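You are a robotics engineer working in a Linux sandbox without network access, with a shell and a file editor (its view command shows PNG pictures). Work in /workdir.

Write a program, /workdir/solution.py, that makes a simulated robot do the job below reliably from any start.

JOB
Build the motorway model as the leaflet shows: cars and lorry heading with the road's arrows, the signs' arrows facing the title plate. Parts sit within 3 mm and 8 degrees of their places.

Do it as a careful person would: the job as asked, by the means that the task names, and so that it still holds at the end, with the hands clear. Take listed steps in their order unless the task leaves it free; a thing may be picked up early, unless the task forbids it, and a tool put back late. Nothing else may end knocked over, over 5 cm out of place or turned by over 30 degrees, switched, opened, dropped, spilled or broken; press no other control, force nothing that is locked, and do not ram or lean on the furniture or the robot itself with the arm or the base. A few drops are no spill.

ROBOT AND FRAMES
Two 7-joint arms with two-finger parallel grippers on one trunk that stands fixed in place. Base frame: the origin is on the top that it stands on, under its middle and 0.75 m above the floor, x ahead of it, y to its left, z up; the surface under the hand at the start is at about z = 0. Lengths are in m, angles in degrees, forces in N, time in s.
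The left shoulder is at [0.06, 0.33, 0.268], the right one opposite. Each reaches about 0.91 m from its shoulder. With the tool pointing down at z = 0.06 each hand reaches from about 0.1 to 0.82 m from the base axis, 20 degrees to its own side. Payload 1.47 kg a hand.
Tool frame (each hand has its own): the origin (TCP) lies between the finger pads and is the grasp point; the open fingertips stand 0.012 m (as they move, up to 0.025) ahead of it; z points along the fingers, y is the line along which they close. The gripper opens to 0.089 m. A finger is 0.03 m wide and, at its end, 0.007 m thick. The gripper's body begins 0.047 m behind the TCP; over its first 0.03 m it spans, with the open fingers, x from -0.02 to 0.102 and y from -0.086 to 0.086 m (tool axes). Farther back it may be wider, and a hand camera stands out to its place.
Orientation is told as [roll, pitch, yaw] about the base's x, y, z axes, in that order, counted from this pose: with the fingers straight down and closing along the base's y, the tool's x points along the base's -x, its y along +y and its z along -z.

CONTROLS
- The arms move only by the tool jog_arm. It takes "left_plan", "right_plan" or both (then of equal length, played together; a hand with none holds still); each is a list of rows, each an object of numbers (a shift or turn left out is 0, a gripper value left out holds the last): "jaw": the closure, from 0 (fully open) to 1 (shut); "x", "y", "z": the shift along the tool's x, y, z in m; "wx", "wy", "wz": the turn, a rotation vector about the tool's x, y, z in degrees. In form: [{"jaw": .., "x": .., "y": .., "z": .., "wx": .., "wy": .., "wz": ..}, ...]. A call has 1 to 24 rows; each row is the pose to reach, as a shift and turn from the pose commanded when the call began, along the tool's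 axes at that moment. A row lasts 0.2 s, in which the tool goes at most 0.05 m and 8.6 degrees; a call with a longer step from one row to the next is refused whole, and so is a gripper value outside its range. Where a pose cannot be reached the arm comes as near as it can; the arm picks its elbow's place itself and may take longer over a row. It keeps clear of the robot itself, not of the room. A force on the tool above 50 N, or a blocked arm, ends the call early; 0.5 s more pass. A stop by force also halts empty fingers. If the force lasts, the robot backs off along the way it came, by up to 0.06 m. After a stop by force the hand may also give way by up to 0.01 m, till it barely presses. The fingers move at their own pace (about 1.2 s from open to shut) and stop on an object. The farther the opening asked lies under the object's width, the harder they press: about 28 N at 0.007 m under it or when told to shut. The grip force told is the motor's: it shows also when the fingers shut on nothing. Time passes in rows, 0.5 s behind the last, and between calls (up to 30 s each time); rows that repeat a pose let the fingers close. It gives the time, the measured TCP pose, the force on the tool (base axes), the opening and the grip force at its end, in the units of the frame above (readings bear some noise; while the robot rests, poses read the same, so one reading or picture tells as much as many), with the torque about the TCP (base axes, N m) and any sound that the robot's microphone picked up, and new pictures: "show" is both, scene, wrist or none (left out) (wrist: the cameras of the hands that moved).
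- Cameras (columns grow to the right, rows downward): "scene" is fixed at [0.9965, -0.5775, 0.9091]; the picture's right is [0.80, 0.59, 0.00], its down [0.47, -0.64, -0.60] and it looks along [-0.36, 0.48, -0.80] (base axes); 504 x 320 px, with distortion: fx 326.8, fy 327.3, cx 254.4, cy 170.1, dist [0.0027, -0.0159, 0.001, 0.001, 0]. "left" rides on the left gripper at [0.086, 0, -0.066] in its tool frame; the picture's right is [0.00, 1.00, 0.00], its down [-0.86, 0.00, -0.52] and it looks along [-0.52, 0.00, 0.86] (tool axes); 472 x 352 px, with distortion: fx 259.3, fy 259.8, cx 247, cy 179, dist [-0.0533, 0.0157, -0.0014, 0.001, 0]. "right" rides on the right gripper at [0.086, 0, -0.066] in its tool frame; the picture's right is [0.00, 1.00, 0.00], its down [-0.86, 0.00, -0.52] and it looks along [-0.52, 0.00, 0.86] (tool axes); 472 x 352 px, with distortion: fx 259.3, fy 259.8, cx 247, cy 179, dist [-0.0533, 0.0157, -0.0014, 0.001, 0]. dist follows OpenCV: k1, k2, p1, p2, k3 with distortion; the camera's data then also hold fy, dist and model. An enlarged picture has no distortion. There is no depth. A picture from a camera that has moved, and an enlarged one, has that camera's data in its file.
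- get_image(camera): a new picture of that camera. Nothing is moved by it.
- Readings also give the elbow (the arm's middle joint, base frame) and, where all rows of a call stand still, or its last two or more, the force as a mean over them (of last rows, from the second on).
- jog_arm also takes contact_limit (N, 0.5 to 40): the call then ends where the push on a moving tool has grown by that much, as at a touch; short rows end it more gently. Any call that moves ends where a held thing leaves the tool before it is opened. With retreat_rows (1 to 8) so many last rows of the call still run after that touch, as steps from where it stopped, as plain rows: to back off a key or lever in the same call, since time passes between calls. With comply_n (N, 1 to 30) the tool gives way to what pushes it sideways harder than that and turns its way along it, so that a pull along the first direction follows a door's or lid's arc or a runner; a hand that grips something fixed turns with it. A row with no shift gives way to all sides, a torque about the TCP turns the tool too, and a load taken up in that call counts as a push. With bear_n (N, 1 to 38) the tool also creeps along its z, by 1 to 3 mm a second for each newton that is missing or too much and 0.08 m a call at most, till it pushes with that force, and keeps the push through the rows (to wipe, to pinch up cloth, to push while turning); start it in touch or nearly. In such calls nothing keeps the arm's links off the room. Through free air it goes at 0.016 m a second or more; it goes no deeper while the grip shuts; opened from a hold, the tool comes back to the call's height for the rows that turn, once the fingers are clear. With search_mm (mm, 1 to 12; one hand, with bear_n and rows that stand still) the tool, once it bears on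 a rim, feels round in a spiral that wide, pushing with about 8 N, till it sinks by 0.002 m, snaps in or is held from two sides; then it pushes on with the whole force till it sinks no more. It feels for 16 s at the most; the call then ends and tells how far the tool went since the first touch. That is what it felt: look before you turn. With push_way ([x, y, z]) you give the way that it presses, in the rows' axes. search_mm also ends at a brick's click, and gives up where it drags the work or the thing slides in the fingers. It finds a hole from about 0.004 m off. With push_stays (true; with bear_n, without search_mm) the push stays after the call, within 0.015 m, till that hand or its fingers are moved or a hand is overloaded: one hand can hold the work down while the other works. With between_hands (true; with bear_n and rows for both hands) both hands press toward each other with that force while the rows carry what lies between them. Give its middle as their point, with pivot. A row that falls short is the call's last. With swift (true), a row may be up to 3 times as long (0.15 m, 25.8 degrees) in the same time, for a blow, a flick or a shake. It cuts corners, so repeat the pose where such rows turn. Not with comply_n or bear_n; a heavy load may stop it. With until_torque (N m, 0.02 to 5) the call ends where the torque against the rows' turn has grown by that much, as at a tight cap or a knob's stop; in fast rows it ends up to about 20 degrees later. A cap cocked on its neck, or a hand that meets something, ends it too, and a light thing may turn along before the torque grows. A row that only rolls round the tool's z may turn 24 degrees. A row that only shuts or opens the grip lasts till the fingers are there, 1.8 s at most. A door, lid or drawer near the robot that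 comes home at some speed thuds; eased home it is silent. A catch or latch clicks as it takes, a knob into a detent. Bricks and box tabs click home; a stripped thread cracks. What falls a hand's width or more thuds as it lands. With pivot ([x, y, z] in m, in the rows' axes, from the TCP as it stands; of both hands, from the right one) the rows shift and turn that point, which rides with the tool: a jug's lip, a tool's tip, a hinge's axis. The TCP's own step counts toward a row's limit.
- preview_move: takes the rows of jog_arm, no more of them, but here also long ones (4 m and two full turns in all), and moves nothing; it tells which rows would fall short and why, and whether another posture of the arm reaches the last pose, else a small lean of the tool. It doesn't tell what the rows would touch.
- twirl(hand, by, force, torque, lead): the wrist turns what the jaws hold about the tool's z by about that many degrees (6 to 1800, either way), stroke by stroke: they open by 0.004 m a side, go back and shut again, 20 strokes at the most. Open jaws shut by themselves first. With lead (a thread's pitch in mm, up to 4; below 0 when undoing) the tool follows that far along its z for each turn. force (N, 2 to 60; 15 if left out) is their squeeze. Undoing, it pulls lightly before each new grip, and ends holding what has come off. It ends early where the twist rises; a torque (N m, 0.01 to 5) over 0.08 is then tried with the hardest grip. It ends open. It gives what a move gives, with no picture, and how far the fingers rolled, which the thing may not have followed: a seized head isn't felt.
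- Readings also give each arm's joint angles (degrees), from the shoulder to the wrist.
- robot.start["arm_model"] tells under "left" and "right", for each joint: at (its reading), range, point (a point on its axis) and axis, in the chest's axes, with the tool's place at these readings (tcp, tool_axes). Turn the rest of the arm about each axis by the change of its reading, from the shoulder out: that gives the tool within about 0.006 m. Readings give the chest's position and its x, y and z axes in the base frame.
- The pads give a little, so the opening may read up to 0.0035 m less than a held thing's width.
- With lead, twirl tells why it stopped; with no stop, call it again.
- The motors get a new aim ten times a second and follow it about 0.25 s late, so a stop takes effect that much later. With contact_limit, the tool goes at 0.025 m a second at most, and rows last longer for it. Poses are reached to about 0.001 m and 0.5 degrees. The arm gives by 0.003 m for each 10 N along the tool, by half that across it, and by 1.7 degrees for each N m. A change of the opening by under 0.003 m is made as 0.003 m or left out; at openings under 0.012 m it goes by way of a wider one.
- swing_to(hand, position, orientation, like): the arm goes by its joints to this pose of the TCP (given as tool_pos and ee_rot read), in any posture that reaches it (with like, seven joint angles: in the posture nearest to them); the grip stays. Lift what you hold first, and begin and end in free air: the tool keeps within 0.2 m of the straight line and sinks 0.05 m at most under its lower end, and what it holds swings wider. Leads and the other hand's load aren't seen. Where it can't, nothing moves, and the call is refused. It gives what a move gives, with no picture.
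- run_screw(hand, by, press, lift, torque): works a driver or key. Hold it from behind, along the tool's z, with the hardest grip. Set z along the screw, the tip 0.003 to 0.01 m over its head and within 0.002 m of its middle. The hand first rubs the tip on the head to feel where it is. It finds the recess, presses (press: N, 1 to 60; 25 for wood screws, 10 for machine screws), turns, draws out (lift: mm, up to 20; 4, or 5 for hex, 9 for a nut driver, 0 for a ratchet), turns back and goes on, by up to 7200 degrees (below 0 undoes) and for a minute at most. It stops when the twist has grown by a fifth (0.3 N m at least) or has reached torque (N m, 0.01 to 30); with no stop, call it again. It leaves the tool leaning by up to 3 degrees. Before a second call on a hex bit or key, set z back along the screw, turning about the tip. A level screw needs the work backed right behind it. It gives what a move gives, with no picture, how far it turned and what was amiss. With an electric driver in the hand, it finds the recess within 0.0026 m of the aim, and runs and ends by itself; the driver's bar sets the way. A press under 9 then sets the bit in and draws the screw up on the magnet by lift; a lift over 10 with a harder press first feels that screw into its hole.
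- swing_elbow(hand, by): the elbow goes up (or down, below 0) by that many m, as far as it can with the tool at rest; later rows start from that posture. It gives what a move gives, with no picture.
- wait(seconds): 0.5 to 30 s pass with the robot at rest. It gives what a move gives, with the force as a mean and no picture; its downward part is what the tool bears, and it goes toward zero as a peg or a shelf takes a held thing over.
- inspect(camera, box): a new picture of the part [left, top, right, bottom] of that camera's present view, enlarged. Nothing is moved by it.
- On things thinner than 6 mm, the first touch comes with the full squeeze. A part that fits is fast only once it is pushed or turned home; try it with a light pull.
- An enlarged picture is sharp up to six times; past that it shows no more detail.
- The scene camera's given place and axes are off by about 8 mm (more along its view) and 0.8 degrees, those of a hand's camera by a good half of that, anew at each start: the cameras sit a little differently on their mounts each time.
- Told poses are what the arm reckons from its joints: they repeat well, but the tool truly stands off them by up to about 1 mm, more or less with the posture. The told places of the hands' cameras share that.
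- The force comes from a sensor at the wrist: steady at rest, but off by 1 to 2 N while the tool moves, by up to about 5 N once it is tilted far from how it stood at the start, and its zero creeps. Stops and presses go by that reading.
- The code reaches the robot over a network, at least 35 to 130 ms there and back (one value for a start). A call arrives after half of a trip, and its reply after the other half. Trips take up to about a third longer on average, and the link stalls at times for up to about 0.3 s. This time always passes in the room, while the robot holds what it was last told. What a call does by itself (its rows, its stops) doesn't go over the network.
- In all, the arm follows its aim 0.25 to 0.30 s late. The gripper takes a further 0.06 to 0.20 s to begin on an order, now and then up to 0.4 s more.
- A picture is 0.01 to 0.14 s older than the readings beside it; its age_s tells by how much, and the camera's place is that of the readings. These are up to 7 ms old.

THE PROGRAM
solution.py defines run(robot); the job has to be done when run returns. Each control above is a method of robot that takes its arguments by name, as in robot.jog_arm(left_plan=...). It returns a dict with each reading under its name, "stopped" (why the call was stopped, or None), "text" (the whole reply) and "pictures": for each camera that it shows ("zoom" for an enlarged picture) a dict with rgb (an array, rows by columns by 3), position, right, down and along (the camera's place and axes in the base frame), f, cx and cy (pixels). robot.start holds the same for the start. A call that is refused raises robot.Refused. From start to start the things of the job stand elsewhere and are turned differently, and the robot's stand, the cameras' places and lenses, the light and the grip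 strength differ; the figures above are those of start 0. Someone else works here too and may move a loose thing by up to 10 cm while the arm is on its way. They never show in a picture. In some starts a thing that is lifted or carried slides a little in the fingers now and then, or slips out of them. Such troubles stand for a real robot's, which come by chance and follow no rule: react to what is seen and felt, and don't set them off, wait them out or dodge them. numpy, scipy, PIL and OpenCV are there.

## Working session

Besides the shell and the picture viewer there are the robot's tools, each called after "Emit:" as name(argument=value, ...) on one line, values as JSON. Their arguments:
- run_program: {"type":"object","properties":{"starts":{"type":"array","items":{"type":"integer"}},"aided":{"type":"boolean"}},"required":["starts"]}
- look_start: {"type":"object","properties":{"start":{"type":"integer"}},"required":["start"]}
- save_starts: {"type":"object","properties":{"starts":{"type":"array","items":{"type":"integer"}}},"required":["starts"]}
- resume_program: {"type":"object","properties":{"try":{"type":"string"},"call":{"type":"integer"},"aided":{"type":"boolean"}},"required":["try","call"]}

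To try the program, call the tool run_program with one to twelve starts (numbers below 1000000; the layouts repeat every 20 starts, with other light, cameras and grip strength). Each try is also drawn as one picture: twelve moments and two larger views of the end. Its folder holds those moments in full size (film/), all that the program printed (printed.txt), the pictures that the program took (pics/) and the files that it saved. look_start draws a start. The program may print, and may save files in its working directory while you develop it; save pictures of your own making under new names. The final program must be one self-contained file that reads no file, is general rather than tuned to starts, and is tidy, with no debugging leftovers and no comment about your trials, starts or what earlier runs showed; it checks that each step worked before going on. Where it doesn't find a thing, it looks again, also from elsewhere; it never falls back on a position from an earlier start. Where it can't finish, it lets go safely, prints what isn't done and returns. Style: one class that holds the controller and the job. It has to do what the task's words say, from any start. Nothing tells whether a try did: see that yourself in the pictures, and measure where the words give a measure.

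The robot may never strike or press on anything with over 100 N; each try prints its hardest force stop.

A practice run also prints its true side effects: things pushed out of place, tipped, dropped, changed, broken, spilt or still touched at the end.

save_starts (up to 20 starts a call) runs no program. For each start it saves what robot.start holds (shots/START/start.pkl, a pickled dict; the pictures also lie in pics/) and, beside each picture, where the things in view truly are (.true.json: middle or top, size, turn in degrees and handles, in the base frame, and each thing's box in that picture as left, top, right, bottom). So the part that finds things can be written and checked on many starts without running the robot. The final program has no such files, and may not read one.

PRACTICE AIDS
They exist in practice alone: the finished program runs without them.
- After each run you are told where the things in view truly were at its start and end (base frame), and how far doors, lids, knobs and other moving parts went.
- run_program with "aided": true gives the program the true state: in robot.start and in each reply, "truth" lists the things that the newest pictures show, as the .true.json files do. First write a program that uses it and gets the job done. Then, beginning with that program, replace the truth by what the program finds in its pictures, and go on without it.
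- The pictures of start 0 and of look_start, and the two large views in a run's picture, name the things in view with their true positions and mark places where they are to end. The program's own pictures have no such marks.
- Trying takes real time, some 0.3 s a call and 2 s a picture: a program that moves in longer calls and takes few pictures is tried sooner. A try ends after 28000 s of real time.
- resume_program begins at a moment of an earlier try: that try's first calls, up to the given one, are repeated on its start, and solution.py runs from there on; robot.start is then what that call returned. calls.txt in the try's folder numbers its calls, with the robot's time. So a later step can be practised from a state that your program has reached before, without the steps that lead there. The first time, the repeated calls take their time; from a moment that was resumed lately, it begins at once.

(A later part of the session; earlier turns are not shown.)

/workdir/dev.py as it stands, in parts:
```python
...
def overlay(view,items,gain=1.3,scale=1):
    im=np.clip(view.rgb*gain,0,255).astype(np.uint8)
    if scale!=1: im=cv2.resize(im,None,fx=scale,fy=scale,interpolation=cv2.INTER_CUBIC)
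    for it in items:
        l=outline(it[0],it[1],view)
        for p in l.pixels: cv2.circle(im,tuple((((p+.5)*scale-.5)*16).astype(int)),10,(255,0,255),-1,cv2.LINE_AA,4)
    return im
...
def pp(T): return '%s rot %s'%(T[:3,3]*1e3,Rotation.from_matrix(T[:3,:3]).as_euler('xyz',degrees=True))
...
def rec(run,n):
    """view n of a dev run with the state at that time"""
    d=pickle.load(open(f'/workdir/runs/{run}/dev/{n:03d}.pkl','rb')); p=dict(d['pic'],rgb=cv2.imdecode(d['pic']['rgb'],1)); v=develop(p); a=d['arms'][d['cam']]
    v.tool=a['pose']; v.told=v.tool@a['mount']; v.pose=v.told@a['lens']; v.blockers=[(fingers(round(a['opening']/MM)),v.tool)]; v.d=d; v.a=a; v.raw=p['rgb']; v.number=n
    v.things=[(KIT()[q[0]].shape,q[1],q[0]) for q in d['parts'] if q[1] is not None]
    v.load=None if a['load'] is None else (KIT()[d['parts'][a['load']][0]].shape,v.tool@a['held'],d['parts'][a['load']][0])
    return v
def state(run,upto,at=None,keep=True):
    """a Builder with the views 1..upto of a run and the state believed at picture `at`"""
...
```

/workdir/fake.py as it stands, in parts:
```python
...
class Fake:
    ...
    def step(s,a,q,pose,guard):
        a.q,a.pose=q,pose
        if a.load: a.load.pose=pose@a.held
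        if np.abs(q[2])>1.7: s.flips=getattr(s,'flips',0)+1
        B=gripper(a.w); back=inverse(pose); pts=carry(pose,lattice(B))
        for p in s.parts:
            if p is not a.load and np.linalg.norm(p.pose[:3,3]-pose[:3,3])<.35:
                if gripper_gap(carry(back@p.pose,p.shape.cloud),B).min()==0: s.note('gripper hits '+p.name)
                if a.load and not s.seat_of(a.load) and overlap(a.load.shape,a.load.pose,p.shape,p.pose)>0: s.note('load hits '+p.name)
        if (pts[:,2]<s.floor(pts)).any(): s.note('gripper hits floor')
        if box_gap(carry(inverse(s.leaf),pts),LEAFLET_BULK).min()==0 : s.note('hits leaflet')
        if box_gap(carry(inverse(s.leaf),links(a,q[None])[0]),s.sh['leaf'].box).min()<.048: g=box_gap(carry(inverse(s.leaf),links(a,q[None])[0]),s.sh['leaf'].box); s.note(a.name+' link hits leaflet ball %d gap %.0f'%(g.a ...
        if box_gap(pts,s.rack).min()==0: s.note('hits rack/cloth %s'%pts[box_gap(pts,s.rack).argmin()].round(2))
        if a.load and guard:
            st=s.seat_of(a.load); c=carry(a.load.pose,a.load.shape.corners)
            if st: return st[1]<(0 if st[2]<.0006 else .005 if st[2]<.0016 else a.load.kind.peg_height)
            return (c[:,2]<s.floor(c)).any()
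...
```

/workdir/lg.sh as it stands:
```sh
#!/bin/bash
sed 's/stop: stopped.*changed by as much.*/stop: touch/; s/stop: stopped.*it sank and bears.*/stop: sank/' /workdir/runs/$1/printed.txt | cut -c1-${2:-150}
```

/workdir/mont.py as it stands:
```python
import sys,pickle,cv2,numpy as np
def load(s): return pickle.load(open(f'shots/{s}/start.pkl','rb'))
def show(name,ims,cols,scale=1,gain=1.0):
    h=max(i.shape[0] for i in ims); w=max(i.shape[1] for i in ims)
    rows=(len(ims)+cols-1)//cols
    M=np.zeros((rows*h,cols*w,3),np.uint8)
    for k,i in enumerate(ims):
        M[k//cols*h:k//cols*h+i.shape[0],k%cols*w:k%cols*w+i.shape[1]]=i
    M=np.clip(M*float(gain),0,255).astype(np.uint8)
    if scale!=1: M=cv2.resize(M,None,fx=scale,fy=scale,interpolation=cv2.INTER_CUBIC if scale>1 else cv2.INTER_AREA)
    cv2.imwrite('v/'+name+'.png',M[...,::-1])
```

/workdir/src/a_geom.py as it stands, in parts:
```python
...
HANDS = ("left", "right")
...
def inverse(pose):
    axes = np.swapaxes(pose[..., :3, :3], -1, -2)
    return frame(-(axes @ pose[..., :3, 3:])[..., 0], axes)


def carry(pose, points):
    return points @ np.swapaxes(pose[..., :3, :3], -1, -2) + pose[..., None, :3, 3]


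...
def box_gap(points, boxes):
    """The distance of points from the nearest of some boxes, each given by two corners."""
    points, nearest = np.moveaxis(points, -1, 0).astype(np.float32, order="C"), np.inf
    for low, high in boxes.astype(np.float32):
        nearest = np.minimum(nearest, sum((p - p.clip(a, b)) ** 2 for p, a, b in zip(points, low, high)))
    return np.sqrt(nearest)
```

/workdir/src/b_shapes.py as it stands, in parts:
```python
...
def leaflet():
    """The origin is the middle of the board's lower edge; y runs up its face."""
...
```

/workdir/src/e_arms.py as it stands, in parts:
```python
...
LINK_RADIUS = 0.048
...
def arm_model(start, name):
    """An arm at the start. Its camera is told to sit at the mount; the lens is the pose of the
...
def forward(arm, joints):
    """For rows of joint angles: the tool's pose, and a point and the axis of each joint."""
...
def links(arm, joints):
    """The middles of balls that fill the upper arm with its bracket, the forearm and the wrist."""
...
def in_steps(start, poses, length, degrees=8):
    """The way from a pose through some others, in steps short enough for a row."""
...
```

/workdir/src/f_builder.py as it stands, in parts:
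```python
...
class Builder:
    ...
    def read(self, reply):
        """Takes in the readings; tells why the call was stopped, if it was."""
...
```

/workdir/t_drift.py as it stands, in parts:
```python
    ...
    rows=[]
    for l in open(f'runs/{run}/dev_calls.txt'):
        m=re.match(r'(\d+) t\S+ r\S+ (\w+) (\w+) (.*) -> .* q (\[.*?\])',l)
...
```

```bash
cd /workdir && ./lg.sh 012_start25 400 | grep "^ find"; ./lg.sh 012_start25 150 | grep -v "^ base sup\|^-- call" | sed -n '/beam.*looks/,$p' | head -50
```

```text
 find 22 views 167s: hedge 409,329,58/0, hedge 438,191,99/0, hedge 348,294,-9/0, white car 684,263,130/15, yellow car 588,197,-33/0, red car 674,322,-122/0, lorry 399,410,72/0, container 554,410,120/0, tree 664,378,0/0, tree 648,202,-4/0, tree 522,349,2/0, post 621,-167,7/0, post 525,-377,18/0, beam 404,-290,-87/89, blue sign 478,-322,-12/0, green sign 518,-264,50/0, orange sign 460,-483,2/99, lam
 find 1 views 1s: tree 633,297,0/3
 ident beam 0 looks (417.4 -289.6 16.2 | 89.9 -0.2 -87.9)
t564 p67 plan beam right cost 21.9 w18 tilt 0>0 STAGE (429.1 271.0 14.1 | 90.0 0.0 -30.0) 0.4s
 recheck p67 0.67 (-1.5 -3.3 1.0 | 0.3 -0.1 -1.4)
 load w14.8 firm 0.53 slid 0.66 (0.2 0.2 0.1 | -0.0 -0.1 0.4)
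 lowered -1.2 [-0.3  0.3]
 let go [-0.3  0.3 -1.2]
 recheck p69 0.56 (0.4 -2.2 0.1 | -0.3 -0.2 0.4)
t589 p70 plan beam right cost 41.5 w18 tilt 0>0 STAGE (435.6 259.7 14.1 | 90.0 0.0 -90.0) 0.2s
 recheck p70 0.56 (2.1 3.6 0.0 | 0.3 -0.1 -1.0)
 load w14.8 firm 0.65 slid 0.68 (0.0 0.3 0.2 | -0.0 -0.1 -0.1)
 lowered -0.5 [-0.   1.1]
 let go [-0.   1.1 -0.5]
 recheck p72 0.64 (1.0 0.5 -0.2 | 0.4 -0.0 -1.1)
t611 p73 plan beam right cost 57.9 w18 tilt 1>0 STAGE (429.1 271.0 14.1 | 90.0 0.0 -30.0) 0.2s
 recheck p73 0.63 (-1.0 0.1 -0.0 | -0.1 0.0 0.1)
 load w14.8 firm 0.54 slid 0.67 (5.8 -8.4 -0.1 | 0.0 -0.3 6.6)
 load w14.8 firm 0.67 slid 0.67 (0.0 0.2 -0.0 | -0.0 -0.0 -0.6)
 lowered -1.0 [-0.   0.6]
 let go [-0.   0.6 -1. ]
 recheck p76 0.55 (-0.7 0.8 0.6 | 0.1 0.3 -0.8)
 ident beam 0 looks (427.7 270.9 12.8 | 90.1 0.6 -29.9)
t638 p77 plan beam right cost 77.3 w18 tilt 0>0 STAGE (435.6 259.7 14.1 | 90.0 0.0 -90.0) 0.2s
 recheck p77 0.54 (1.0 0.0 -0.2 | 0.0 -0.0 0.0)
 load w14.8 firm 0.63 slid 0.63 (-0.2 0.2 0.1 | -0.0 -0.2 -0.1)
 lowered -0.8 [-0.1  0.8]
 let go [-0.1  0.8 -0.8]
 recheck p79 0.64 (1.0 0.7 0.2 | 0.2 -0.1 -0.7)
t660 p80 plan beam right cost 93.9 w18 tilt 0>0 STAGE (429.1 271.0 14.1 | 90.0 0.0 -30.0) 0.2s
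 recheck p80 0.64 (0.0 -0.2 0.1 | 0.1 -0.0 0.1)
 load w14.8 firm 0.54 slid 0.66 (0.3 0.0 0.1 | 0.0 -0.1 -0.0)
 lowered -0.3 [0.1 0.3]
 let go [ 0.1  0.3 -0.3]
 recheck p82 0.57 (-0.2 1.3 -0.7 | 0.3 -0.0 -0.9)
t684 p83 plan beam right cost 113.3 w18 tilt 0>0 STAGE (435.6 259.7 14.1 | 90.0 0.0 -90.0) 0.3s
 recheck p83 0.57 (-0.2 -0.0 -0.0 | -0.1 -0.0 0.1)
 load w14.8 firm 0.62 slid 0.65 (-0.0 0.4 0.1 | -0.0 -0.2 0.0)
 lowered -1.6 [-0.1  0.1]
 let go [-0.1  0.1 -1.6]
 recheck p85 0.64 (-0.2 0.4 0.2 | 0.2 0.0 -0.1)
t707 p86 plan beam right cost 129.9 w18 tilt 0>0 STAGE (429.1 271.0 14.1 | 90.0 0.0 -30.0) 0.3s
 recheck p86 0.64 (0.5 0.1 0.2 | -0.0 0.0 -0.1)
 load w14.8 firm 0.55 slid 0.67 (0.4 0.1 0.1 | 0.0 -0.1 0.1)
 lowered -1.1 [-0.5  0.4]
 let go [-0.5  0.4 -1.1]
 recheck p88 0.57 (0.2 1.5 0.1 | -0.1 -0.0 -0.9)
t730 p89 plan beam right cost 149.3 w18 tilt 0>0 STAGE (435.6 259.7 14.1 | 90.0 0.0 -90.0) 0.3s
 recheck p89 0.57 (1.4 0.1 0.0 | -0.1 0.0 -0.2)
 load w14.8 firm 0.62 slid 0.64 (0.2 0.4 0.1 | -0.0 -0.2 0.5)
 lowered -1.4 [ 0.4 -0.2]
 let go [ 0.4 -0.2 -1.4]
```

```bash
cd /workdir && cat > t1.py <<'E'
from dev import *
ims=[]
for n in (67,68,69,73,74,76):
    v=rec('012_start25',n)
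    T=[(s,p) for s,p,name in v.things if name=='beam']+([v.load[:2]] if v.load else [])
    ims.append(overlay(v,[],1.5)); 
show('a',ims,3,1.3,1)
E
python3 t1.py
```

```text
(no output)
```

View /workdir/v/a.png

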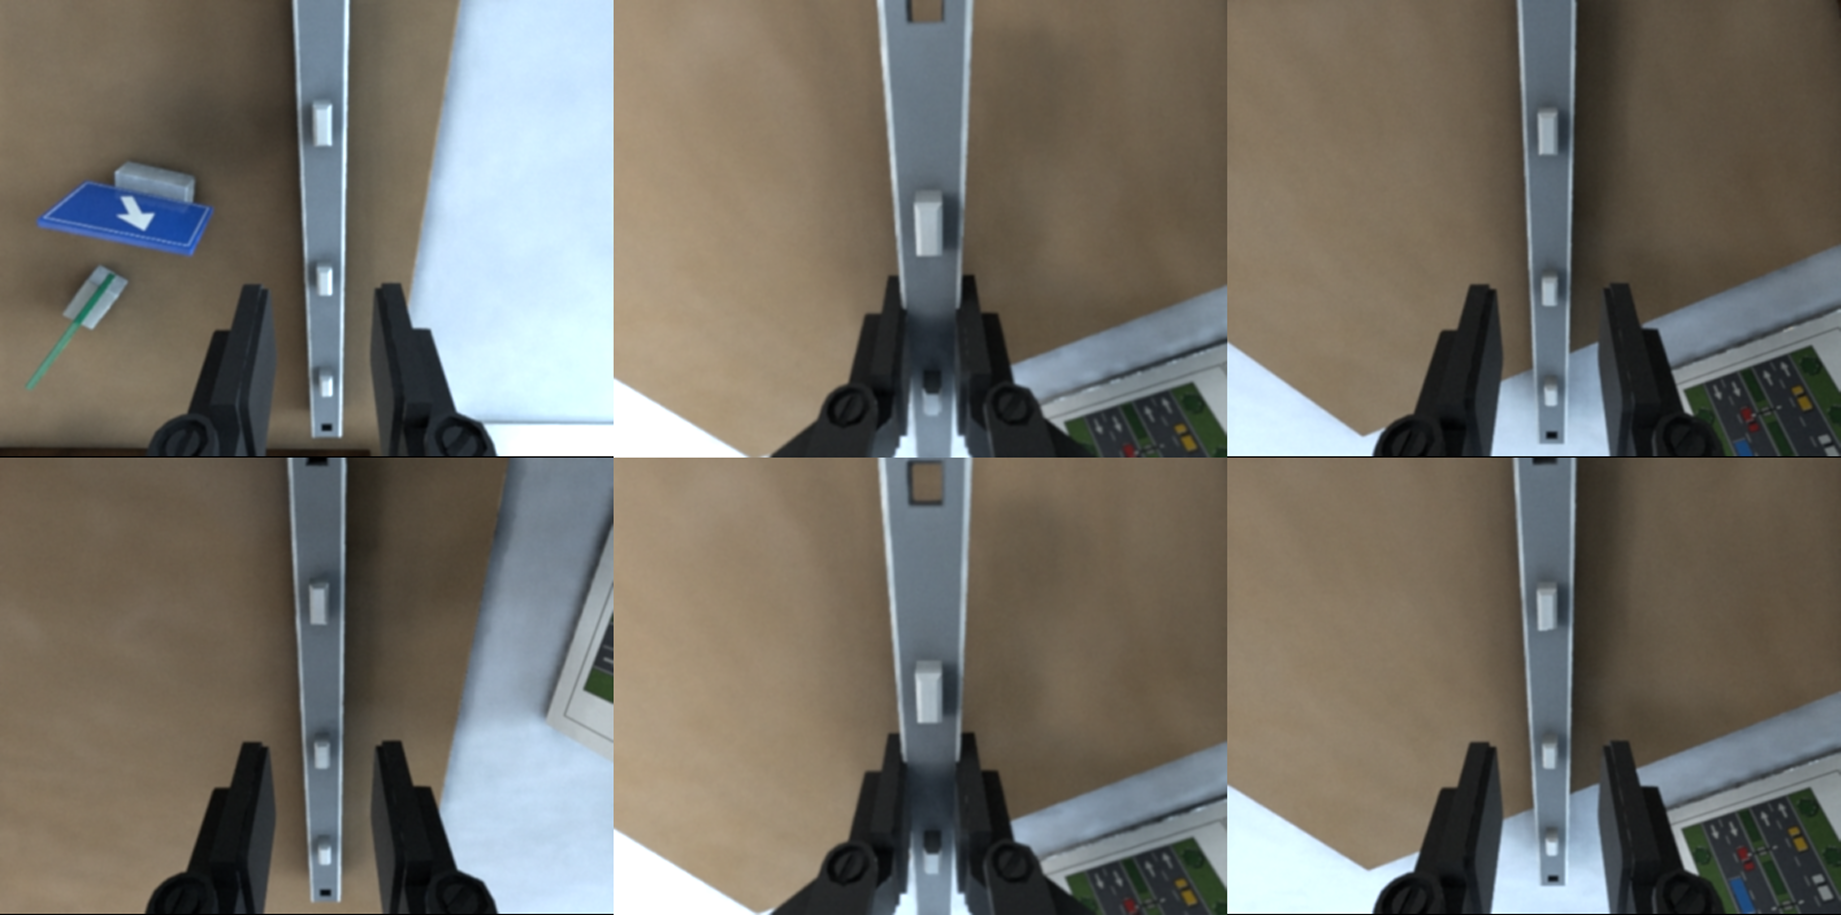

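```bash
cd /workdir && for r in runs/009* runs/01*; do echo "== $r"; grep -h "TEXT" $r/dev_calls.txt | sed 's/^ *TEXT //' | cut -c1-110 | sed 's/[0-9.]\+/N/g' | sort | uniq -c | sort -rn | head -8; grep "^ load" $r/printed.txt | awk '{a=substr($7,2)+0;b=$8+0;c=$9+0;d=$11+0;e=$12+0;f=$13+0; if (a*a+b*b+c*c>3 || d*d+e*e+f*f>9) print}'; grep -c Setback $r/printed.txt; grep Setback $r/printed.txt | sort | uniq -c | cut -c1-100; done
```

```text
== runs/009_start20
    101 hardest press of base, trunk or arm so far: N N | stops so far: N
     11 stopped in row N (left hand): the force on the tool changed by as much as was asked; the commanded pose now li
      3 the left tool went since the first touch: [-N, N, -N] | stopped in row N (left hand): it sank a
      1 the right forearm leant on something, up to N N | hardest press of base, trunk or arm so far: N N | stops 
      1 the left tool went since the first touch: [-N, N, -N] | stopped in row N (left hand): it sank and
6
      3 Setback: no pose to go to
      2 Setback: the container is not to be seen where it was
      1 Setback: the right arm did not get there: stopped (right hand): the arm was blocked (forearm
== runs/009_start23
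     31 stopped in row N (left hand): the force on the tool changed by as much as was asked; the commanded pose now li
      3 the left tool went since the first touch: [N, N, N]
      2 the left tool went since the first touch: [N, N, -N]
      2 the left tool went since the first touch: [N, -N, N]
      2 the left tool went since the first touch: [-N, N, -N]
      2 the left tool went since the first touch: [-N, -N, -N] | stopped in row N (left hand): it sank a
      2 the left tool went since the first touch: [-N, -N, -N]
      1 the left tool went since the first touch: [N, -N, -N] | stopped in row N (left hand): it sank a
 load w16.0 firm 0.09 slid 0.40 (-0.5 -5.2 -2.3 | -17.8 -0.0 0.2)
 load w16.0 firm 0.26 slid 0.47 (-0.0 -2.7 -1.6 | -7.7 0.1 0.1)
 load w16.0 firm 0.33 slid 0.54 (-0.0 -4.5 -1.1 | -15.4 0.0 -0.1)
 load w18.0 firm 0.22 slid 0.35 (0.3 -2.7 -5.3 | -15.1 0.1 -0.1)
 load w43.9 firm 0.16 slid 0.58 (0.1 0.3 -4.8 | -0.0 -0.2 -0.1)
11
      6 Setback: the lorry does not go onto its peg
      1 Setback: the right arm did not get there: it found no way there; nothing moved
      1 Setback: the white car does not go onto its peg
      2 Setback: the white car does not lie as it did
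      1 Setback: the white car is not to be seen where it was
== runs/010_start28
      3 stopped in row N (right hand): the force on the tool changed by as much as was asked; the commanded pose now l
      2 stopped in row N (right hand): the force on the tool changed by as much as was asked; the commanded pose now 
      1 the right tool went since the first touch: [-N, N, -N]
15
      1 Setback: no pose to go to
     13 Setback: the hedge does not lie as it did
      1 Setback: the hedge is not to be seen where it was
== runs/010_start29
      3 stopped in row N (left hand): the force on the tool changed by as much as was asked; the commanded pose now l
      2 stopped in row N (right hand): the force on the tool changed by as much as was asked; the commanded pose now 
      2 stopped in row N (left hand): the force on the tool changed by as much as was asked; the commanded pose now li
      1 stopped in row N (right hand): the force on the tool changed by as much as was asked; the commanded pose now l
1
      1 Setback: no pose to go to
== runs/011_start40
      4 stopped in row N (left hand): the force on the tool changed by as much as was asked; the commanded pose now li
      1 stopped in row N (right hand): the force on the tool changed by as much as was asked; the commanded pose now 
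      1 stopped in row N (left hand): the force on the tool changed by as much as was asked; the commanded pose now l
4
      3 Setback: no pose to go to
      1 Setback: the green sign does not lie as it did
== runs/011_start44
      9 stopped in row N (right hand): the force on the tool changed by as much as was asked; the commanded pose now 
      2 stopped in row N (right hand): the force on the tool changed by as much as was asked; the commanded pose now l
 load w18.1 firm 0.29 slid 0.72 (-0.0 1.0 -2.8 | 1.6 0.0 0.2)
 load w18.1 firm 0.46 slid 0.59 (0.1 0.3 -1.0 | 3.4 0.0 0.1)
 load w12.0 firm 0.27 slid 0.72 (3.4 -0.1 1.3 | 0.0 4.4 -0.0)
4
      2 Setback: no pose to go to
      1 Setback: the base is not to be seen
      1 Setback: the right arm did not get there: it found no way there; nothing moved
== runs/012_start22
    259 hardest press of base, trunk or arm so far: N N | stops so far: N
      4 the left upper arm leant on something, up to N N | hardest press of base, trunk or arm so far: N N | stops so
      3 the left upper arm leant on something, up to N N | hardest press of base, trunk or arm so far: N N | stops s
      3 hardest press of base, trunk or arm so far: N N | stops so far: N | stopped in row N (left hand): the force 
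      2 hardest press of base, trunk or arm so far: N N | stops so far: N | stopped in row N (right hand): the force
      1 stopped in row N (left hand): the force on the tool changed by as much as was asked; the commanded pose now l
      1 hardest press of base, trunk or arm so far: N N | stops so far: N | stopped in row N (left hand): the force o
 load w16.1 firm 0.29 slid 0.44 (0.5 3.1 4.2 | 10.5 0.1 -0.1)
 load w16.1 firm 0.20 slid 0.66 (-0.6 -1.7 -4.0 | -10.1 -0.1 0.0)
3
      1 Setback: the hedge does not sit in the fingers as it should
      2 Setback: the left arm did not get there: stopped in row 3 (left hand): the arm was blocked (
== runs/012_start25
    375 hardest press of base, trunk or arm so far: N N | stops so far: N
      5 the left upper arm leant on something, up to N N | hardest press of base, trunk or arm so far: N N | stops s
      3 hardest press of base, trunk or arm so far: N N | stops so far: N | stopped in row N (left hand): the force 
      1 stopped in row N (right hand): the force on the tool changed by as much as was asked; the commanded pose now 
      1 right hand out of reach, approached as far as the arm can: row N (row N: the arm would meet the other arm; s
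      1 hardest press of base, trunk or arm so far: N N | stops so far: N | stopped in row N (right hand): the force
 load w14.8 firm 0.54 slid 0.67 (5.8 -8.4 -0.1 | 0.0 -0.3 6.6)
 load w14.8 firm 0.53 slid 0.66 (5.6 -8.6 -0.0 | 0.0 -0.3 6.6)
 load w14.8 firm 0.47 slid 0.63 (6.2 -8.5 -0.1 | 0.0 -0.3 7.0)
 load w14.8 firm 0.37 slid 0.56 (5.1 -7.6 -0.0 | 0.0 -0.2 6.6)
4
      1 Setback: row 1 steps farther than a row can; nothing moved
      2 Setback: the left arm did not get there: stopped in row 3 (left hand): the arm was blocked (
      1 Setback: the tree does not lie as it did
== runs/012_start35
      4 stopped in row N (right hand): the force on the tool changed by as much as was asked; the commanded pose now 
      2 the right forearm leant on something, up to N N
      2 stopped in row N (left hand): the force on the tool changed by as much as was asked; the commanded pose now li
      1 stopped in row N (right hand): the force on the tool changed by as much as was asked; the commanded pose now l
      1 stopped (right hand): the held thing left the tool; the commanded pose is now the measured one
17
      1 Setback: the hedge does not lie as it did
      1 Setback: the hedge needs another grip
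      1 Setback: the right arm did not get there: it fell short
     10 Setback: the right arm did not get there: no free way
      1 Setback: the tree has slipped out of the fingers
      2 Setback: the tree is not to be seen where it was
      1 Setback: the tree needs another grip
== runs/012_start36
6
      6 Setback: the right arm did not get there: no free way
```

```bash
cd /workdir && for r in 012_start22 012_start25; do echo "== $r"; grep " leaf\| mat " runs/$r/printed.txt | cut -c1-130; grep -B3 "upper arm leant" runs/$r/dev_calls.txt | sed 's/F \[.*\] M \[[^]]*\]//' | cut -c1-420 | head -34; done;  grep -B2 "meet the other arm" runs/012_start25/dev_calls.txt | cut -c1-500; grep -B2 REFUSED runs/012_start25/dev_calls.txt runs/011_start44/dev_calls.txt | cut -c1-420
```

```text
== 012_start22
 leaf 0.39 (301.6 28.3 2.0 | 60.0 0.0 88.5) mat (520.2 8.5 6.0 | 0.0 0.0 -0.3)
 mat 0.35 (522.3 -1.5 6.0 | 0.0 0.0 -0.1) leaf (303.2 26.9 2.0 | 60.0 0.0 88.8)
 mat 0.44 (522.3 -0.1 6.0 | 0.0 0.0 -0.0) leaf (303.2 26.9 2.0 | 60.0 0.0 88.8)
195 t329.0 r834+2.9 jog_arm left {'rows': 2, 'last': {'x': 0.0002, 'y': -0.0004, 'z': -0.023, 'wx': 0.0, 'wy': 0.0, 'wz': 0.0}} -> [0.5863, 0.0708, 0.1366] [-0.1, 0.3, 86.4]  w 0.0273 0.1 q [24.4, 27.1, 2.1, 95.9, -0.9, 56.7, -66.9]  
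196 t330.7 r836+1.5 swing_to left {'hand': 'left', 'position': [0.647, 0.203, 0.14], 'orientation': [10.06, 6.801, 58.25], 'like': [11.154, 40.466, 0.0, 72.121, 2.776, 79.244, -112.016]} -> [0.6468, 0.203, 0.1399] [10.1, 6.8, 58.4]  w 0.0273 0.0 q [9.8, 40.5, 2.1, 72.1, 1.5, 79.2, -111.1]  
197 t332.9 r838+1.9 jog_arm left {'rows': 3, 'last': {'x': -0.025, 'y': -0.0626, 'z': 0.0298, 'wx': 0.0079, 'wy': -0.0086, 'wz': 0.0516}} -> [0.6969, 0.1947, 0.1313] [9.6, 6.7, 58.4]  w 0.0273 0.1 q [9.9, 56.8, 2.6, 45.5, 0.7, 89.1, -110.8] STOP stopped in row 3 (left hand): the arm was blocked (upper arm on something outside); the commanded pose is now the measured one
     TEXT the left upper arm leant on something, up to 66 N | hardest press of base, trunk or arm so far: 66 N | stops so far: 1 | stopped in row 3 (left hand): the arm was blocked (upper arm on something outside); the commanded pose is now the measured one
198 t334.1 r840+1.2 jog_arm left {'rows': 2, 'last': {'x': 0.001, 'y': 0.0014, 'z': -0.0084, 'wx': 0.0, 'wy': 0.0, 'wz': 0.0}} -> [0.6976, 0.195, 0.1404] [9.6, 6.7, 58.4]  w 0.0273 0.0 q [9.8, 57.1, 2.6, 43.4, 0.7, 90.8, -110.7]  
     TEXT the left upper arm leant on something, up to 9 N | hardest press of base, trunk or arm so far: 66 N | stops so far: 1
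199 t338.4 r841+4.5 swing_to left {'hand': 'left', 'position': [0.647, 0.203, 0.14], 'orientation': [-10.06, -6.801, -121.75], 'like': [11.162, 40.44, 0.0, 72.159, 2.778, 79.231, 67.991]} -> [0.6468, 0.2035, 0.14] [-10.1, -6.9, -121.8]  w 0.0273 0.0 q [12.2, 40.6, -1.7, 71.9, 3.9, 79.4, 67.3]  
     TEXT the left upper arm leant on something, up to 9 N | hardest press of base, trunk or arm so far: 66 N | stops so far: 1
200 t340.7 r846+2.1 jog_arm left {'rows': 3, 'last': {'x': 0.0249, 'y': 0.0627, 'z': 0.0298, 'wx': -0.0162, 'wy': 0.0309, 'wz': -0.023}} -> [0.7002, 0.1934, 0.1204] [-9.8, -6.7, -122.0]  w 0.0273 0.0 q [11.7, 59.0, -1.6, 43.2, 4.0, 89.4, 67.7] STOP stopped in row 3 (left hand): the arm was blocked (upper arm on something outside); the commanded pose is now the measured one
     TEXT the left upper arm leant on something, up to 52 N | hardest press of base, trunk or arm so far: 66 N | stops so far: 2 | stopped in row 3 (left hand): the arm was blocked (upper arm on something outside); the commanded pose is now the measured one
--
203 t346.2 r851+2.1 swing_to left {'hand': 'left', 'position': [0.643, 0.218, 0.138], 'orientation': [6.907, -9.988, 147.046], 'like': [9.897, 38.895, 0.0, 74.974, 2.524, 78.017, -23.253]} -> [0.6426, 0.2183, 0.1384] [6.8, -10.2, 147.2]  w 0.0552 0.0 q [9.5, 39.1, 0.6, 74.7, 2.0, 78.3, -22.7]  
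     TEXT hardest press of base, trunk or arm so far: 66 N | stops so far: 2
204 t347.4 r853+1.2 jog_arm left {'rows': 3, 'last': {'x': 0.0619, 'y': -0.026, 'z': 0.0275, 'wx': -0.0279, 'wy': 0.0673, 'wz': 0.0615}} -> [0.7019, 0.2062, 0.0981] [6.8, -10.2, 147.2]  w 0.0552 0.1 q [9.7, 59.9, 0.8, 45.2, 1.7, 86.9, -22.3]  
     TEXT the left upper arm leant on something, up to 12 N | hardest press of base, trunk or arm so far: 66 N | stops so far: 2
205 t348.5 r854+1.0 wait left {'seconds': 0.5} -> [0.7021, 0.2067, 0.0975] [6.8, -10.1, 147.2]  w 0.0552 0.0 q [9.6, 59.7, 0.8, 45.6, 1.7, 86.6, -22.3]  
     TEXT the left upper arm leant on something, up to 9 N | hardest press of base, trunk or arm so far: 66 N | stops so far: 2
206 r855+11.2 inspect left picture 48
207 t352.4 r867+3.5 jog_arm left {'contact_limit': 6, 'rows': 3, 'last': {'x': 0.0003, 'y': -0.0003, 'z': 0.0659, 'wx': -0.491, 'wy': 0.9808, 'wz': -0.7973}} -> [0.6879, 0.2063, 0.0325] [7.4, -9.0, 148.1]  w 0.0552 0.1 q [9.2, 57.0, 1.3, 61.4, 2.5, 72.7, -22.3]  
     TEXT the left upper arm leant on something, up to 7 N | hardest press of base, trunk or arm so far: 66 N | stops so far: 2
== 012_start25
 leaf 0.58 (313.2 56.8 2.0 | 60.0 0.0 91.0) mat (510.2 3.0 6.0 | 0.0 0.0 -0.9)
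 mat 0.44 (522.6 0.2 6.0 | 0.0 0.0 0.0) leaf (314.6 57.8 2.0 | 60.0 0.0 90.8)
 mat 0.51 (522.7 -0.2 6.0 | 0.0 0.0 0.0) leaf (314.6 57.8 2.0 | 60.0 0.0 90.8)
151 t277.1 r685+3.5 jog_arm left {'rows': 2, 'last': {'x': -0.0001, 'y': -0.0003, 'z': -0.0201, 'wx': -0.0, 'wy': -0.035, 'wz': 0.0}} -> [0.598, -0.0001, 0.1346] [0.0, 0.1, -179.9]  w 0.0274 0.0 q [31.3, 36.3, 0.4, 81.6, -0.3, 61.9, 31.8]  
152 t278.5 r688+2.1 swing_to left {'hand': 'left', 'position': [0.639, 0.263, 0.141], 'orientation': [-9.894, -11.953, -137.179], 'like': [5.717, 39.939, 0.0, 72.644, 2.244, 82.737, 46.883]} -> [0.639, 0.2636, 0.1414] [-9.6, -11.9, -137.5]  w 0.0274 0.1 q [6.1, 39.8, -0.7, 72.9, 2.7, 82.5, 46.3]  
153 t279.8 r690+1.2 jog_arm left {'rows': 3, 'last': {'x': 0.0466, 'y': 0.0504, 'z': 0.0239, 'wx': 0.0796, 'wy': -0.0368, 'wz': -0.1054}} -> [0.694, 0.2558, 0.1249] [-9.4, -11.8, -137.5]  w 0.0274 0.1 q [5.9, 58.4, -0.5, 43.5, 2.8, 93.0, 46.9] STOP stopped in row 3 (left hand): the arm was blocked (upper arm on something outside); the commanded pose is now the measured one
     TEXT the left upper arm leant on something, up to 55 N | hardest press of base, trunk or arm so far: 54 N | stops so far: 1 | stopped in row 3 (left hand): the arm was blocked (upper arm on something outside); the commanded pose is now the measured one
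154 t281.4 r692+1.6 jog_arm left {'rows': 3, 'last': {'x': -0.0417, 'y': -0.046, 'z': -0.0, 'wx': 0.0, 'wy': 0.0, 'wz': 0.0}} -> [0.6344, 0.2624, 0.1412] [-9.5, -11.8, -137.5]  w 0.0274 0.2 q [6.3, 38.5, -0.8, 75.1, 2.9, 81.4, 46.3]  
     TEXT the left upper arm leant on something, up to 40 N | hardest press of base, trunk or arm so far: 54 N | stops so far: 1
155 t285.6 r693+3.9 swing_to left {'hand': 'left', 'position': [0.639, 0.263, 0.141], 'orientation': [9.894, 11.953, 42.821], 'like': [5.713, 39.953, 0.0, 72.624, 2.243, 82.743, -133.12]} -> [0.6386, 0.2631, 0.1409] [10.0, 11.8, 42.8]  w 0.0274 0.1 q [3.3, 39.9, 3.7, 72.8, -0.1, 82.6, -131.8]  
     TEXT hardest press of base, trunk or arm so far: 54 N | stops so far: 1
156 t287.1 r697+1.3 jog_arm left {'rows': 3, 'last': {'x': -0.0466, 'y': -0.0504, 'z': 0.0236, 'wx': 0.0387, 'wy': 0.0539, 'wz': 0.002}} -> [0.6944, 0.2557, 0.1175] [9.8, 11.7, 42.7]  w 0.0274 0.0 q [4.3, 59.2, 3.8, 43.4, -1.0, 92.6, -131.5] STOP stopped in row 3 (left hand): the arm was blocked (upper arm on something outside); the commanded pose is now the measured one
     TEXT the left upper arm leant on something, up to 57 N | hardest press of base, trunk or arm so far: 56 N | stops so far: 2 | stopped in row 3 (left hand): the arm was blocked (upper arm on something outside); the commanded pose is now the measured one
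157 t288.7 r699+1.4 jog_arm left {'rows': 1, 'last': {'jaw': 0.382}} -> [0.695, 0.2551, 0.1201] [9.5, 11.3, 42.7]  w 0.0551 0.0 q [4.3, 58.4, 3.9, 44.4, -1.0, 91.9, -131.4]  
     TEXT the left upper arm leant on something, up to 40 N | hardest press of base, trunk or arm so far: 56 N | stops so far: 2
158 t289.9 r700+1.3 jog_arm left {'rows': 3, 'last': {'x': 0.0428, 'y': 0.0465, 'z': -0.0064, 'wx': 0.3, 'wy': -0.3943, 'wz': -0.0671}} -> [0.6353, 0.262, 0.1398] [9.5, 11.3, 42.7]  w 0.0551 0.1 q [2.7, 38.5, 4.7, 75.3, -0.7, 80.8, -131.3]  
     TEXT the left upper arm leant on something, up to 35 N | hardest press of base, trunk or arm so far: 56 N | stops so far: 2
90 swing_to {'hand': 'right', 'position': [0.207, 0.294, 0.289], 'orientation': [0.0, -7.0, 0.0], 'like': [79.356, 35.309, 0.0, 58.272, -6.906, 85.157, -100.118]} REFUSED it found no way there; nothing moved
91 t185.8 r521+5.9 jog_arm right {'rows': 23, 'last': {'x': 0.5868, 'y': -0.0358, 'z': 0.0688, 'wx': -5.8381, 'wy': -2.6885, 'wz': -59.9451}} -> [0.2601, 0.2678, 0.3017] [0.0, -6.8, -5.3] F [-0.4, 0.0, 0.3] M [0.0, -0.06, 0.02] w 0.0889 0.0 q [41.4, 48.0, 68.2, 57.6, -50.9, 98.3, -82.0]  
     TEXT right hand out of reach, approached as far as the arm can: row 23 (row 23: the arm would meet the other arm; short by 0.03 m and 3.0 degrees)
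runs/012_start25/dev_calls.txt-88 t177.0 r517+2.2 swing_to left {'hand': 'left', 'position': [0.253, 0.56, 0.428], 'orientation': [0.0, -0.0, -175.0], 'like': [88.335, 35.564, -155.0, 111.253, 14.51, 101.325, -63.008]} -> [0.2537, 0.5599, 0.4289] [0.0, 0.0, -175.0] F [0.2, 0.1, 0.3] M [-0.01, 0.03, 0.01] w 0.0889 0.1 q [84.3, 36.6, -152.9, 110.9, 16.2, 102.0, -65.0]  
runs/012_start25/dev_calls.txt-89 t179.2 r519+2.2 swing_to right {'hand': 'right', 'position': [0.53, -0.22, 0.405], 'orientation': [-0.207, -4.027, -62.917], 'like': [16.286, 2.458, -1.05, 85.043, -3.943, 91.87, -101.972]} -> [0.5305, -0.219, 0.4052] [0.0, -4.0, -62.7] F [-0.1, -0.1, 0.2] M [0.03, -0.01, 0.02] w 0.0889 0.1 q [9.0, 2.4, 6.5, 85.3, -4.2, 91.6, -102.0]  
runs/012_start25/dev_calls.txt:90 swing_to {'hand': 'right', 'position': [0.207, 0.294, 0.289], 'orientation': [0.0, -7.0, 0.0], 'like': [79.356, 35.309, 0.0, 58.272, -6.906, 85.157, -100.118]} REFUSED it found no way there; nothing moved
runs/012_start25/dev_calls.txt-91 t185.8 r521+5.9 jog_arm right {'rows': 23, 'last': {'x': 0.5868, 'y': -0.0358, 'z': 0.0688, 'wx': -5.8381, 'wy': -2.6885, 'wz': -59.9451}} -> [0.2601, 0.2678, 0.3017] [0.0, -6.8, -5.3] F [-0.4, 0.0, 0.3] M [0.0, -0.06, 0.02] w 0.0889 0.0 q [41.4, 48.0, 68.2, 57.6, -50.9, 98.3, -82.0]  
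runs/012_start25/dev_calls.txt-     TEXT right hand out of reach, approached as far as the arm can: row 23 (row 23: the arm would meet the other arm; short by 0.03 m and 3.0 degrees)
runs/012_start25/dev_calls.txt:92 jog_arm {'rows': 1, 'last': {'x': 0.0568, 'y': 0.0212, 'z': 0.0057, 'wx': -0.6367, 'wy': -0.1999, 'wz': -5.2616}} REFUSED row 1 steps farther than a row can; nothing moved
--
runs/011_start44/dev_calls.txt-329 t543.1 r1575+2.4 jog_arm right {'rows': 1, 'last': {'jaw': 1.0}} -> [0.6872, -0.7963, 0.0354] [0.0, -38.7, -83.1] F [0.8, -0.1, 0.6] M [0.07, 0.06, -0.08] w 0.012 28.1 q [135.3, -69.8, -149.4, 54.6, -77.2, 54.4, -89.5]  
runs/011_start44/dev_calls.txt-330 t544.7 r1578+2.9 jog_arm right {'rows': 5, 'last': {'x': -0.0691, 'y': -0.0002, 'z': -0.0852, 'wx': -0.1199, 'wy': 0.2116, 'wz': -0.0869}} -> [0.6873, -0.796, 0.1452] [0.0, -38.7, -83.1] F [0.9, -0.4, 0.1] M [0.08, 0.08, -0.09] w 0.012 27.6 q [134.2, -60.0, -146.2, 55.8, -71.4, 61.0, -96.6]  
runs/011_start44/dev_calls.txt:331 swing_to {'hand': 'right', 'position': [0.575, -0.457, 0.644], 'orientation': [42.078, 5.215, -130.271], 'like': [82.192, -9.375, -74.7, 64.992, -34.663, 82.061, -49.03]} REFUSED it found no way there; nothing moved
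```

```bash
cd /workdir && cat > t1.py <<'E'
from dev import *
import re
for run,n in (('012_start22',48),('012_start25',45),('012_start35',185),('009_start20',40)):
    b=state(run,n); print(run,pp(b.leaflet.pose))
    L=open(f'runs/{run}/dev_calls.txt').read().split('\n'); out=[]
    for i,l in enumerate(L):
        m=re.search(r'^(\d+) t\S+ \S+ (\w+) (left|right).* q \[([^\]]*)\]',l)
        if not m: continue
        q=np.radians(eval('['+m[4]+']')); a=b.arms[HANDS.index(m[3])]
        balls=links(a,q[None])[0]; loc=carry(inverse(b.leaflet.pose),balls); g=box_gap(loc,b.leaflet.shape.box)
        t=re.search(r'the (left|right) ([a-z ]+) leant on something, up to (\d+)',L[i+1]) if i+1<len(L) else None
        if t or g.min()<.056: print(m[1],m[2],m[3],np.degrees(q)[:4],'ball',g.argmin(),'gap %.0f'%((g.min()-LINK_RADIUS)*1e3),balls[g.argmin()]*1e3,loc[g.argmin()]*1e3,t and t[2]+' '+t[3])
E
python3 t1.py | cut -c1-200
```

```text
012_start22 [303.17   26.897   2.   ] rot [60.     0.    88.836]
197 jog_arm left [ 9.9 56.8  2.6 45.5] ball 10 gap 17 [114.761 254.391 311.812] [223.62  364.801 -12.229] upper arm 66
198 jog_arm left [ 9.8 57.1  2.6 43.4] ball 10 gap 16 [115.118 254.448 311.461] [223.684 364.319 -12.097] upper arm 9
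199 swing_to left [12.2 40.6 -1.7 71.9] ball 10 gap 41 [ 97.14  255.392 328.747] [224.262 388.286 -19.037] upper arm 9
200 jog_arm left [11.7 59.  -1.6 43.2] ball 10 gap 15 [113.96  252.377 309.21 ] [221.59  362.927 -14.188] upper arm 52
204 jog_arm left [ 9.7 59.9  0.8 45.2] ball 10 gap 12 [117.264 254.201 308.128] [223.48  360.357 -11.901] upper arm 12
205 wait left [ 9.6 59.7  0.8 45.6] ball 10 gap 13 [117.257 254.324 308.369] [223.604 360.571 -11.788] upper arm 9
207 jog_arm left [ 9.2 57.   1.3 61.4] ball 10 gap 16 [115.831 255.042 311.578] [224.292 364.07  -11.432] upper arm 7
012_start25 [314.605  57.781   2.   ] rot [60.     0.    90.771]
153 jog_arm left [ 5.9 58.4 -0.5 43.5] ball 10 gap 12 [121.099 258.296 309.811] [203.1   361.967 -11.324] upper arm 55
154 jog_arm left [ 6.3 38.5 -0.8 75.1] ball 6 gap 40 [ 77.618 262.594 299.201] [207.984 374.489 -54.231] upper arm 40
156 jog_arm left [ 4.3 59.2  3.8 43.4] ball 10 gap 10 [123.653 259.987 308.855] [204.758 359.852  -9.571] upper arm 57
157 jog_arm left [ 4.3 58.4  3.9 44.4] ball 10 gap 11 [123.076 260.03  309.811] [204.808 360.968  -9.592] upper arm 40
158 jog_arm left [ 2.7 38.5  4.7 75.3] ball 6 gap 36 [ 81.811 263.835 299.201] [209.168 372.384 -50.586] upper arm 35
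012_start35 [ 343.092 -308.506    2.   ] rot [60.     0.    89.083]
3 jog_arm right [-55.3   7.6 -17.8  92.7] ball 3 gap 3 [ 138.111 -275.859  267.9  ] [ 29.363 333.015 -44.999] None
724 jog_arm right [ 133.    27.9 -105.2  159.7] ball 31 gap -12 [ 231.685 -225.307  269.4  ] [ 81.406 287.937  36.078] forearm 9
725 wait right [ 133.    28.  -105.   159.7] ball 31 gap -12 [ 231.374 -224.857  269.173] [ 81.851 287.9    35.689] forearm 5
009_start20 [338.111 -75.415   2.   ] rot [60.     0.    89.723]
594 swing_to right [-23.1 -49.8 -16.3 148.5] ball 3 gap 38 [  97.273 -242.38   267.8  ] [-168.129  350.203  -74.97 ] forearm 227
```

```bash
cd /workdir && ls runs/012_start22/film; grep -n "" runs/012_start22/calls.txt | sed -n '195,200p' | cut -c1-200; python3 - <<'E'
from mont import load
s=load(2)
m=s['arm_model']['left']
for k in m: print(k,m[k])
E
```

```text
00_0s.png
01_39s.png
02_61s.png
03_97s.png
04_122s.png
05_215s.png
06_268s.png
07_372s.png
08_463s.png
09_636s.png
10_744s.png
11_850s.png
195:195 329.0 s jog_arm
196:196 330.7 s swing_to
197:197 332.9 s jog_arm
198:198 334.1 s jog_arm
199:199 338.4 s swing_to
200:200 340.7 s jog_arm
at [49.21, -16.68, -11.34, 120.16, -3.33, 76.21, -140.88]
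range [[-175.0, 175.0], [-116.0, 118.0], [-175.0, 175.0], [-3.0, 181.0], [-175.0, 175.0], [-95.0, 178.0], [-175.0, 175.0]]
point [[0.06, 0.33, 0.0], [0.06, 0.33, 0.0], [0.005, 0.3937, 0.2807], [0.0451, 0.3631, 0.2955], [0.3202, 0.145, 0.2891], [0.3202, 0.145, 0.2891], [0.3792, 0.097, 0.1922]]
axis [[0.0, 0.0, -1.0], [0.7571, 0.6533, 0.0], [0.1876, -0.2174, -0.9579], [0.6193, 0.7831, -0.0564], [-0.7535, 0.613, 0.2379], [0.6311, 0.7757, 0.0], [-0.0003, 0.0003, 1.0]]
slides [False, False, False, False, False, False, False]
tcp [0.3793, 0.097, 0.0424]
tool_axes [[-1.0, 0.0001, -0.0003], [0.0001, 1.0, -0.0003], [0.0003, -0.0003, -1.0]]
```

```bash
cd /workdir && cat > t_null.py <<'E'
from dev import *
import re,os
D=[]
for run in sorted(glob.glob('runs/009*')+glob.glob('runs/01*')):
    st=pickle.load(open(run+'/dev/start.pkl','rb')); A={h:arm_model(st,h) for h in HANDS}; Q={h:A[h].zero for h in HANDS}
    for l in open(run+'/dev_calls.txt'):
        m=re.search(r'^(\d+) t\S+ \S+ (\w+) (left|right) (\{.*\}) ->.* q \[([^\]]*)\]',l)
        if not m: continue
        q=np.radians(eval('['+m[5]+']')); k=eval(m[4]); h=m[3]
        if m[2]=='jog_arm' and 'STOP' not in l and 'x' in k['last']: D.append((os.path.basename(run),m[1],A[h],Q[h],q,k['rows']))
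        Q[h]=q
def follow(a,q0,q1,W):
    T=forward(a,np.array([q0,q1]))[0]; q=q0.copy()
    for P in in_steps(T[0],[T[1]],.01,3):
        for _ in range(2):
            now,pts,ax=forward(a,q[None]); e=np.r_[P[:3,3]-now[0,:3,3],Rotation.from_matrix(P[:3,:3]@now[0,:3,:3].T).as_rotvec()]
            J=np.concatenate([np.cross(ax[0],now[0,:3,3]-pts[0]),ax[0]],1).T*W
            q=q+W*(np.linalg.pinv(J)@e)
    return q
R=[]
for run,n,a,q0,q1,rows in D:
    if np.abs(q1-q0).max()<.08: continue
    q=follow(a,q0,q1,np.ones(7)); R.append((run,n,a.name,np.degrees(q0),np.degrees(q1-q0),np.degrees(q-q1),rows))
pickle.dump(R,open('null.pkl','wb'))
E=np.array([np.abs(r[5]).max() for r in R]); print(len(R),np.percentile(E,[50,90,99,100]))
for r in R:
    if abs(r[3][2])>20 or np.abs(r[5]).max()>4: print(r[0][4:],r[1],r[2],r[6],'q0',r[3][:4].round(),'dq',r[4][:4].round(),'err',r[5][:4].round())
E
python3 t_null.py | cut -c1-150 | awk 'NR<=90'
```

```text
782 [ 0.195  0.702  5.13  35.157]
start20 299 left 3 q0 [  9.   2.   5. 144.] dq [ 6. 12. -7. -3.] err [-6.  0.  5. -0.]
start23 3 right 3 q0 [ 66. -19. -37. 122.] dq [-0. -0.  1. -5.] err [ 0. -0. -0. -0.]
start23 256 left 4 q0 [ 86.  29. -37. 122.] dq [ -0. -11.   2.   1.] err [ 0.  0. -0.  0.]
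start23 467 left 4 q0 [ 21.   3.   5. 127.] dq [ 5. 10. -6.  4.] err [-5.  0.  5. -0.]
start28 49 right 5 q0 [-17. -11. -24. 109.] dq [-1.  1. -1. 14.] err [ 0. -0. -0. -0.]
start28 151 right 5 q0 [ 58.   1.   7. 120.] dq [ 5.  9. -6.  7.] err [-5.  0.  5. -0.]
start29 1 right 4 q0 [ 67. -17. -39. 126.] dq [ -0.  -1.   2. -10.] err [ 1. -0. -1. -0.]
start29 3 left 4 q0 [ 73. -27. -45. 129.] dq [-0. -0.  3. -9.] err [ 1. -0. -0. -0.]
start29 389 right 4 q0 [  3.  18. -25. 103.] dq [-1.  6.  2.  6.] err [-0. -0.  0.  0.]
start29 392 right 3 q0 [  2.  24. -24. 108.] dq [-2.  7.  2.  1.] err [-0. -0.  0.  0.]
start29 394 right 8 q0 [  1.  31. -22. 110.] dq [  4. -14.  -5.  -9.] err [-0. -0.  0.  0.]
start29 425 right 3 q0 [ 15.  17. -24. 104.] dq [-1.  4.  1.  4.] err [ 0.  0. -0. -0.]
start29 428 right 3 q0 [ 15.  21. -23. 108.] dq [-1.  5.  2.  3.] err [ 0.  0. -0. -0.]
start29 430 right 5 q0 [ 14.  26. -21. 111.] dq [ 1. -9. -2. -6.] err [ 1.  0. -1. -0.]
start40 1 right 4 q0 [ 65. -28. -38. 127.] dq [  0.   2.   3. -15.] err [ 1. -0. -0. -0.]
start40 91 left 4 q0 [ 37.   8.   7. 123.] dq [ 5.  7. -5.  3.] err [-5.  0.  5. -0.]
start40 343 right 4 q0 [ -1.   4.   6. 119.] dq [ 6.  5. -6.  5.] err [-6.  0.  6. -0.]
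start40 390 right 12 q0 [ 38.   9.   7. 124.] dq [ 5.  1. -5.  1.] err [-5.  0.  5. -0.]
start40 400 right 2 q0 [ -4.   7.  -7. 125.] dq [-7.  2.  7.  1.] err [ 7.  0. -7. -0.]
start40 428 right 10 q0 [  2.   7.  -6. 143.] dq [ -6. -22.   6. -17.] err [ 6. -0. -5. -0.]
start44 53 right 7 q0 [-11. -14. -26. 102.] dq [-2.  0. -1. 24.] err [ 1. -0. -1. -0.]
start44 116 right 4 q0 [ 10.   3.  -6. 129.] dq [-7.  8.  7.  4.] err [ 7.  0. -7. -0.]
start44 307 right 4 q0 [-14.  38. -24.  75.] dq [-1.  3.  1.  6.] err [ 0.  0. -1. -0.]
start44 310 right 3 q0 [-15.  42. -23.  81.] dq [-4.  5.  4.  1.] err [ 0.  0. -1. -0.]
start44 325 right 3 q0 [ 136.  -53. -150.   67.] dq [-1. -5.  1.  0.] err [ 2.  1. -4.  0.]
start44 328 right 3 q0 [ 135.  -58. -149.   68.] dq [  0. -11.  -1. -13.] err [ 0.  0. -1.  0.]
start44 330 right 5 q0 [ 135.  -70. -149.   55.] dq [-1. 10.  3.  1.] err [-0. -0.  1. -0.]
start44 375 right 3 q0 [-15.   1. -21. 132.] dq [-0.  4.  0.  2.] err [ 0.  0. -0. -0.]
start44 378 right 3 q0 [-15.   4. -21. 134.] dq [ 1. 10. -1.  2.] err [-3. -0.  3.  0.]
start44 380 right 8 q0 [-14.  15. -22. 136.] dq [  2. -20.  -3.  -9.] err [ 0. -0. -0. -0.]
start44 419 right 3 q0 [-12.  22. -24. 110.] dq [-2.  7.  2.  2.] err [ 0.  0. -0. -0.]
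start44 421 right 8 q0 [-15.  29. -21. 112.] dq [  3. -14.  -4.  -9.] err [ 0.  0. -0. -0.]
start44 456 right 3 q0 [-18.  40. -25.  69.] dq [1. 2. 0. 6.] err [-0. -0.  0.  0.]
start44 461 right 5 q0 [-17.  44. -24.  77.] dq [ -1.  -4.  -2. -10.] err [-0. -0.  0.  0.]
start44 474 right 3 q0 [-11.  31. -23.  84.] dq [-0.  3.  1.  5.] err [ 0.  0. -0. -0.]
start44 477 right 3 q0 [-11.  33. -22.  89.] dq [-1.  4.  1.  3.] err [ 0.  0. -0. -0.]
start44 479 right 5 q0 [-12.  38. -21.  92.] dq [ 0. -7. -2. -7.] err [ 0.  0. -0. -0.]
start22 1 right 3 q0 [ 64. -32. -37. 124.] dq [  0.   2.   2. -10.] err [ 0. -0. -0. -0.]
start25 1 right 5 q0 [ 66. -21. -39. 126.] dq [  0.   1.   3. -18.] err [ 1. -0. -1. -0.]
start25 3 left 3 q0 [ 72. -26. -43. 124.] dq [-0.  0.  2. -5.] err [ 0. -0. -0. -0.]
start25 91 right 23 q0 [ 9.  2.  6. 85.] dq [ 32.  46.  62. -28.] err [ 14. -12. -35.   2.]
start25 334 right 3 q0 [-10.   7.   4. 126.] dq [ 4. 10. -4.  3.] err [-4.  0.  4. -0.]
start35 176 right 3 q0 [ 75.  -3. -22. 138.] dq [-1.  6.  0.  2.] err [ 1.  0. -1.  0.]
start35 179 right 3 q0 [ 74.   2. -22. 140.] dq [-0. -6.  1. -2.] err [ 1. -0. -1. -0.]
start35 184 right 3 q0 [ 49.  -0.  -3. 144.] dq [-5. 12.  7. -2.] err [ 5.  0. -5. -0.]
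start35 208 right 4 q0 [ 24.   1. -21. 132.] dq [-1.  9.  1.  3.] err [ 0.  0. -0. -0.]
start35 724 right 4 q0 [ 146.   41. -123.  161.] dq [-13. -13.  17.  -1.] err [-0.  0.  0.  0.]
```

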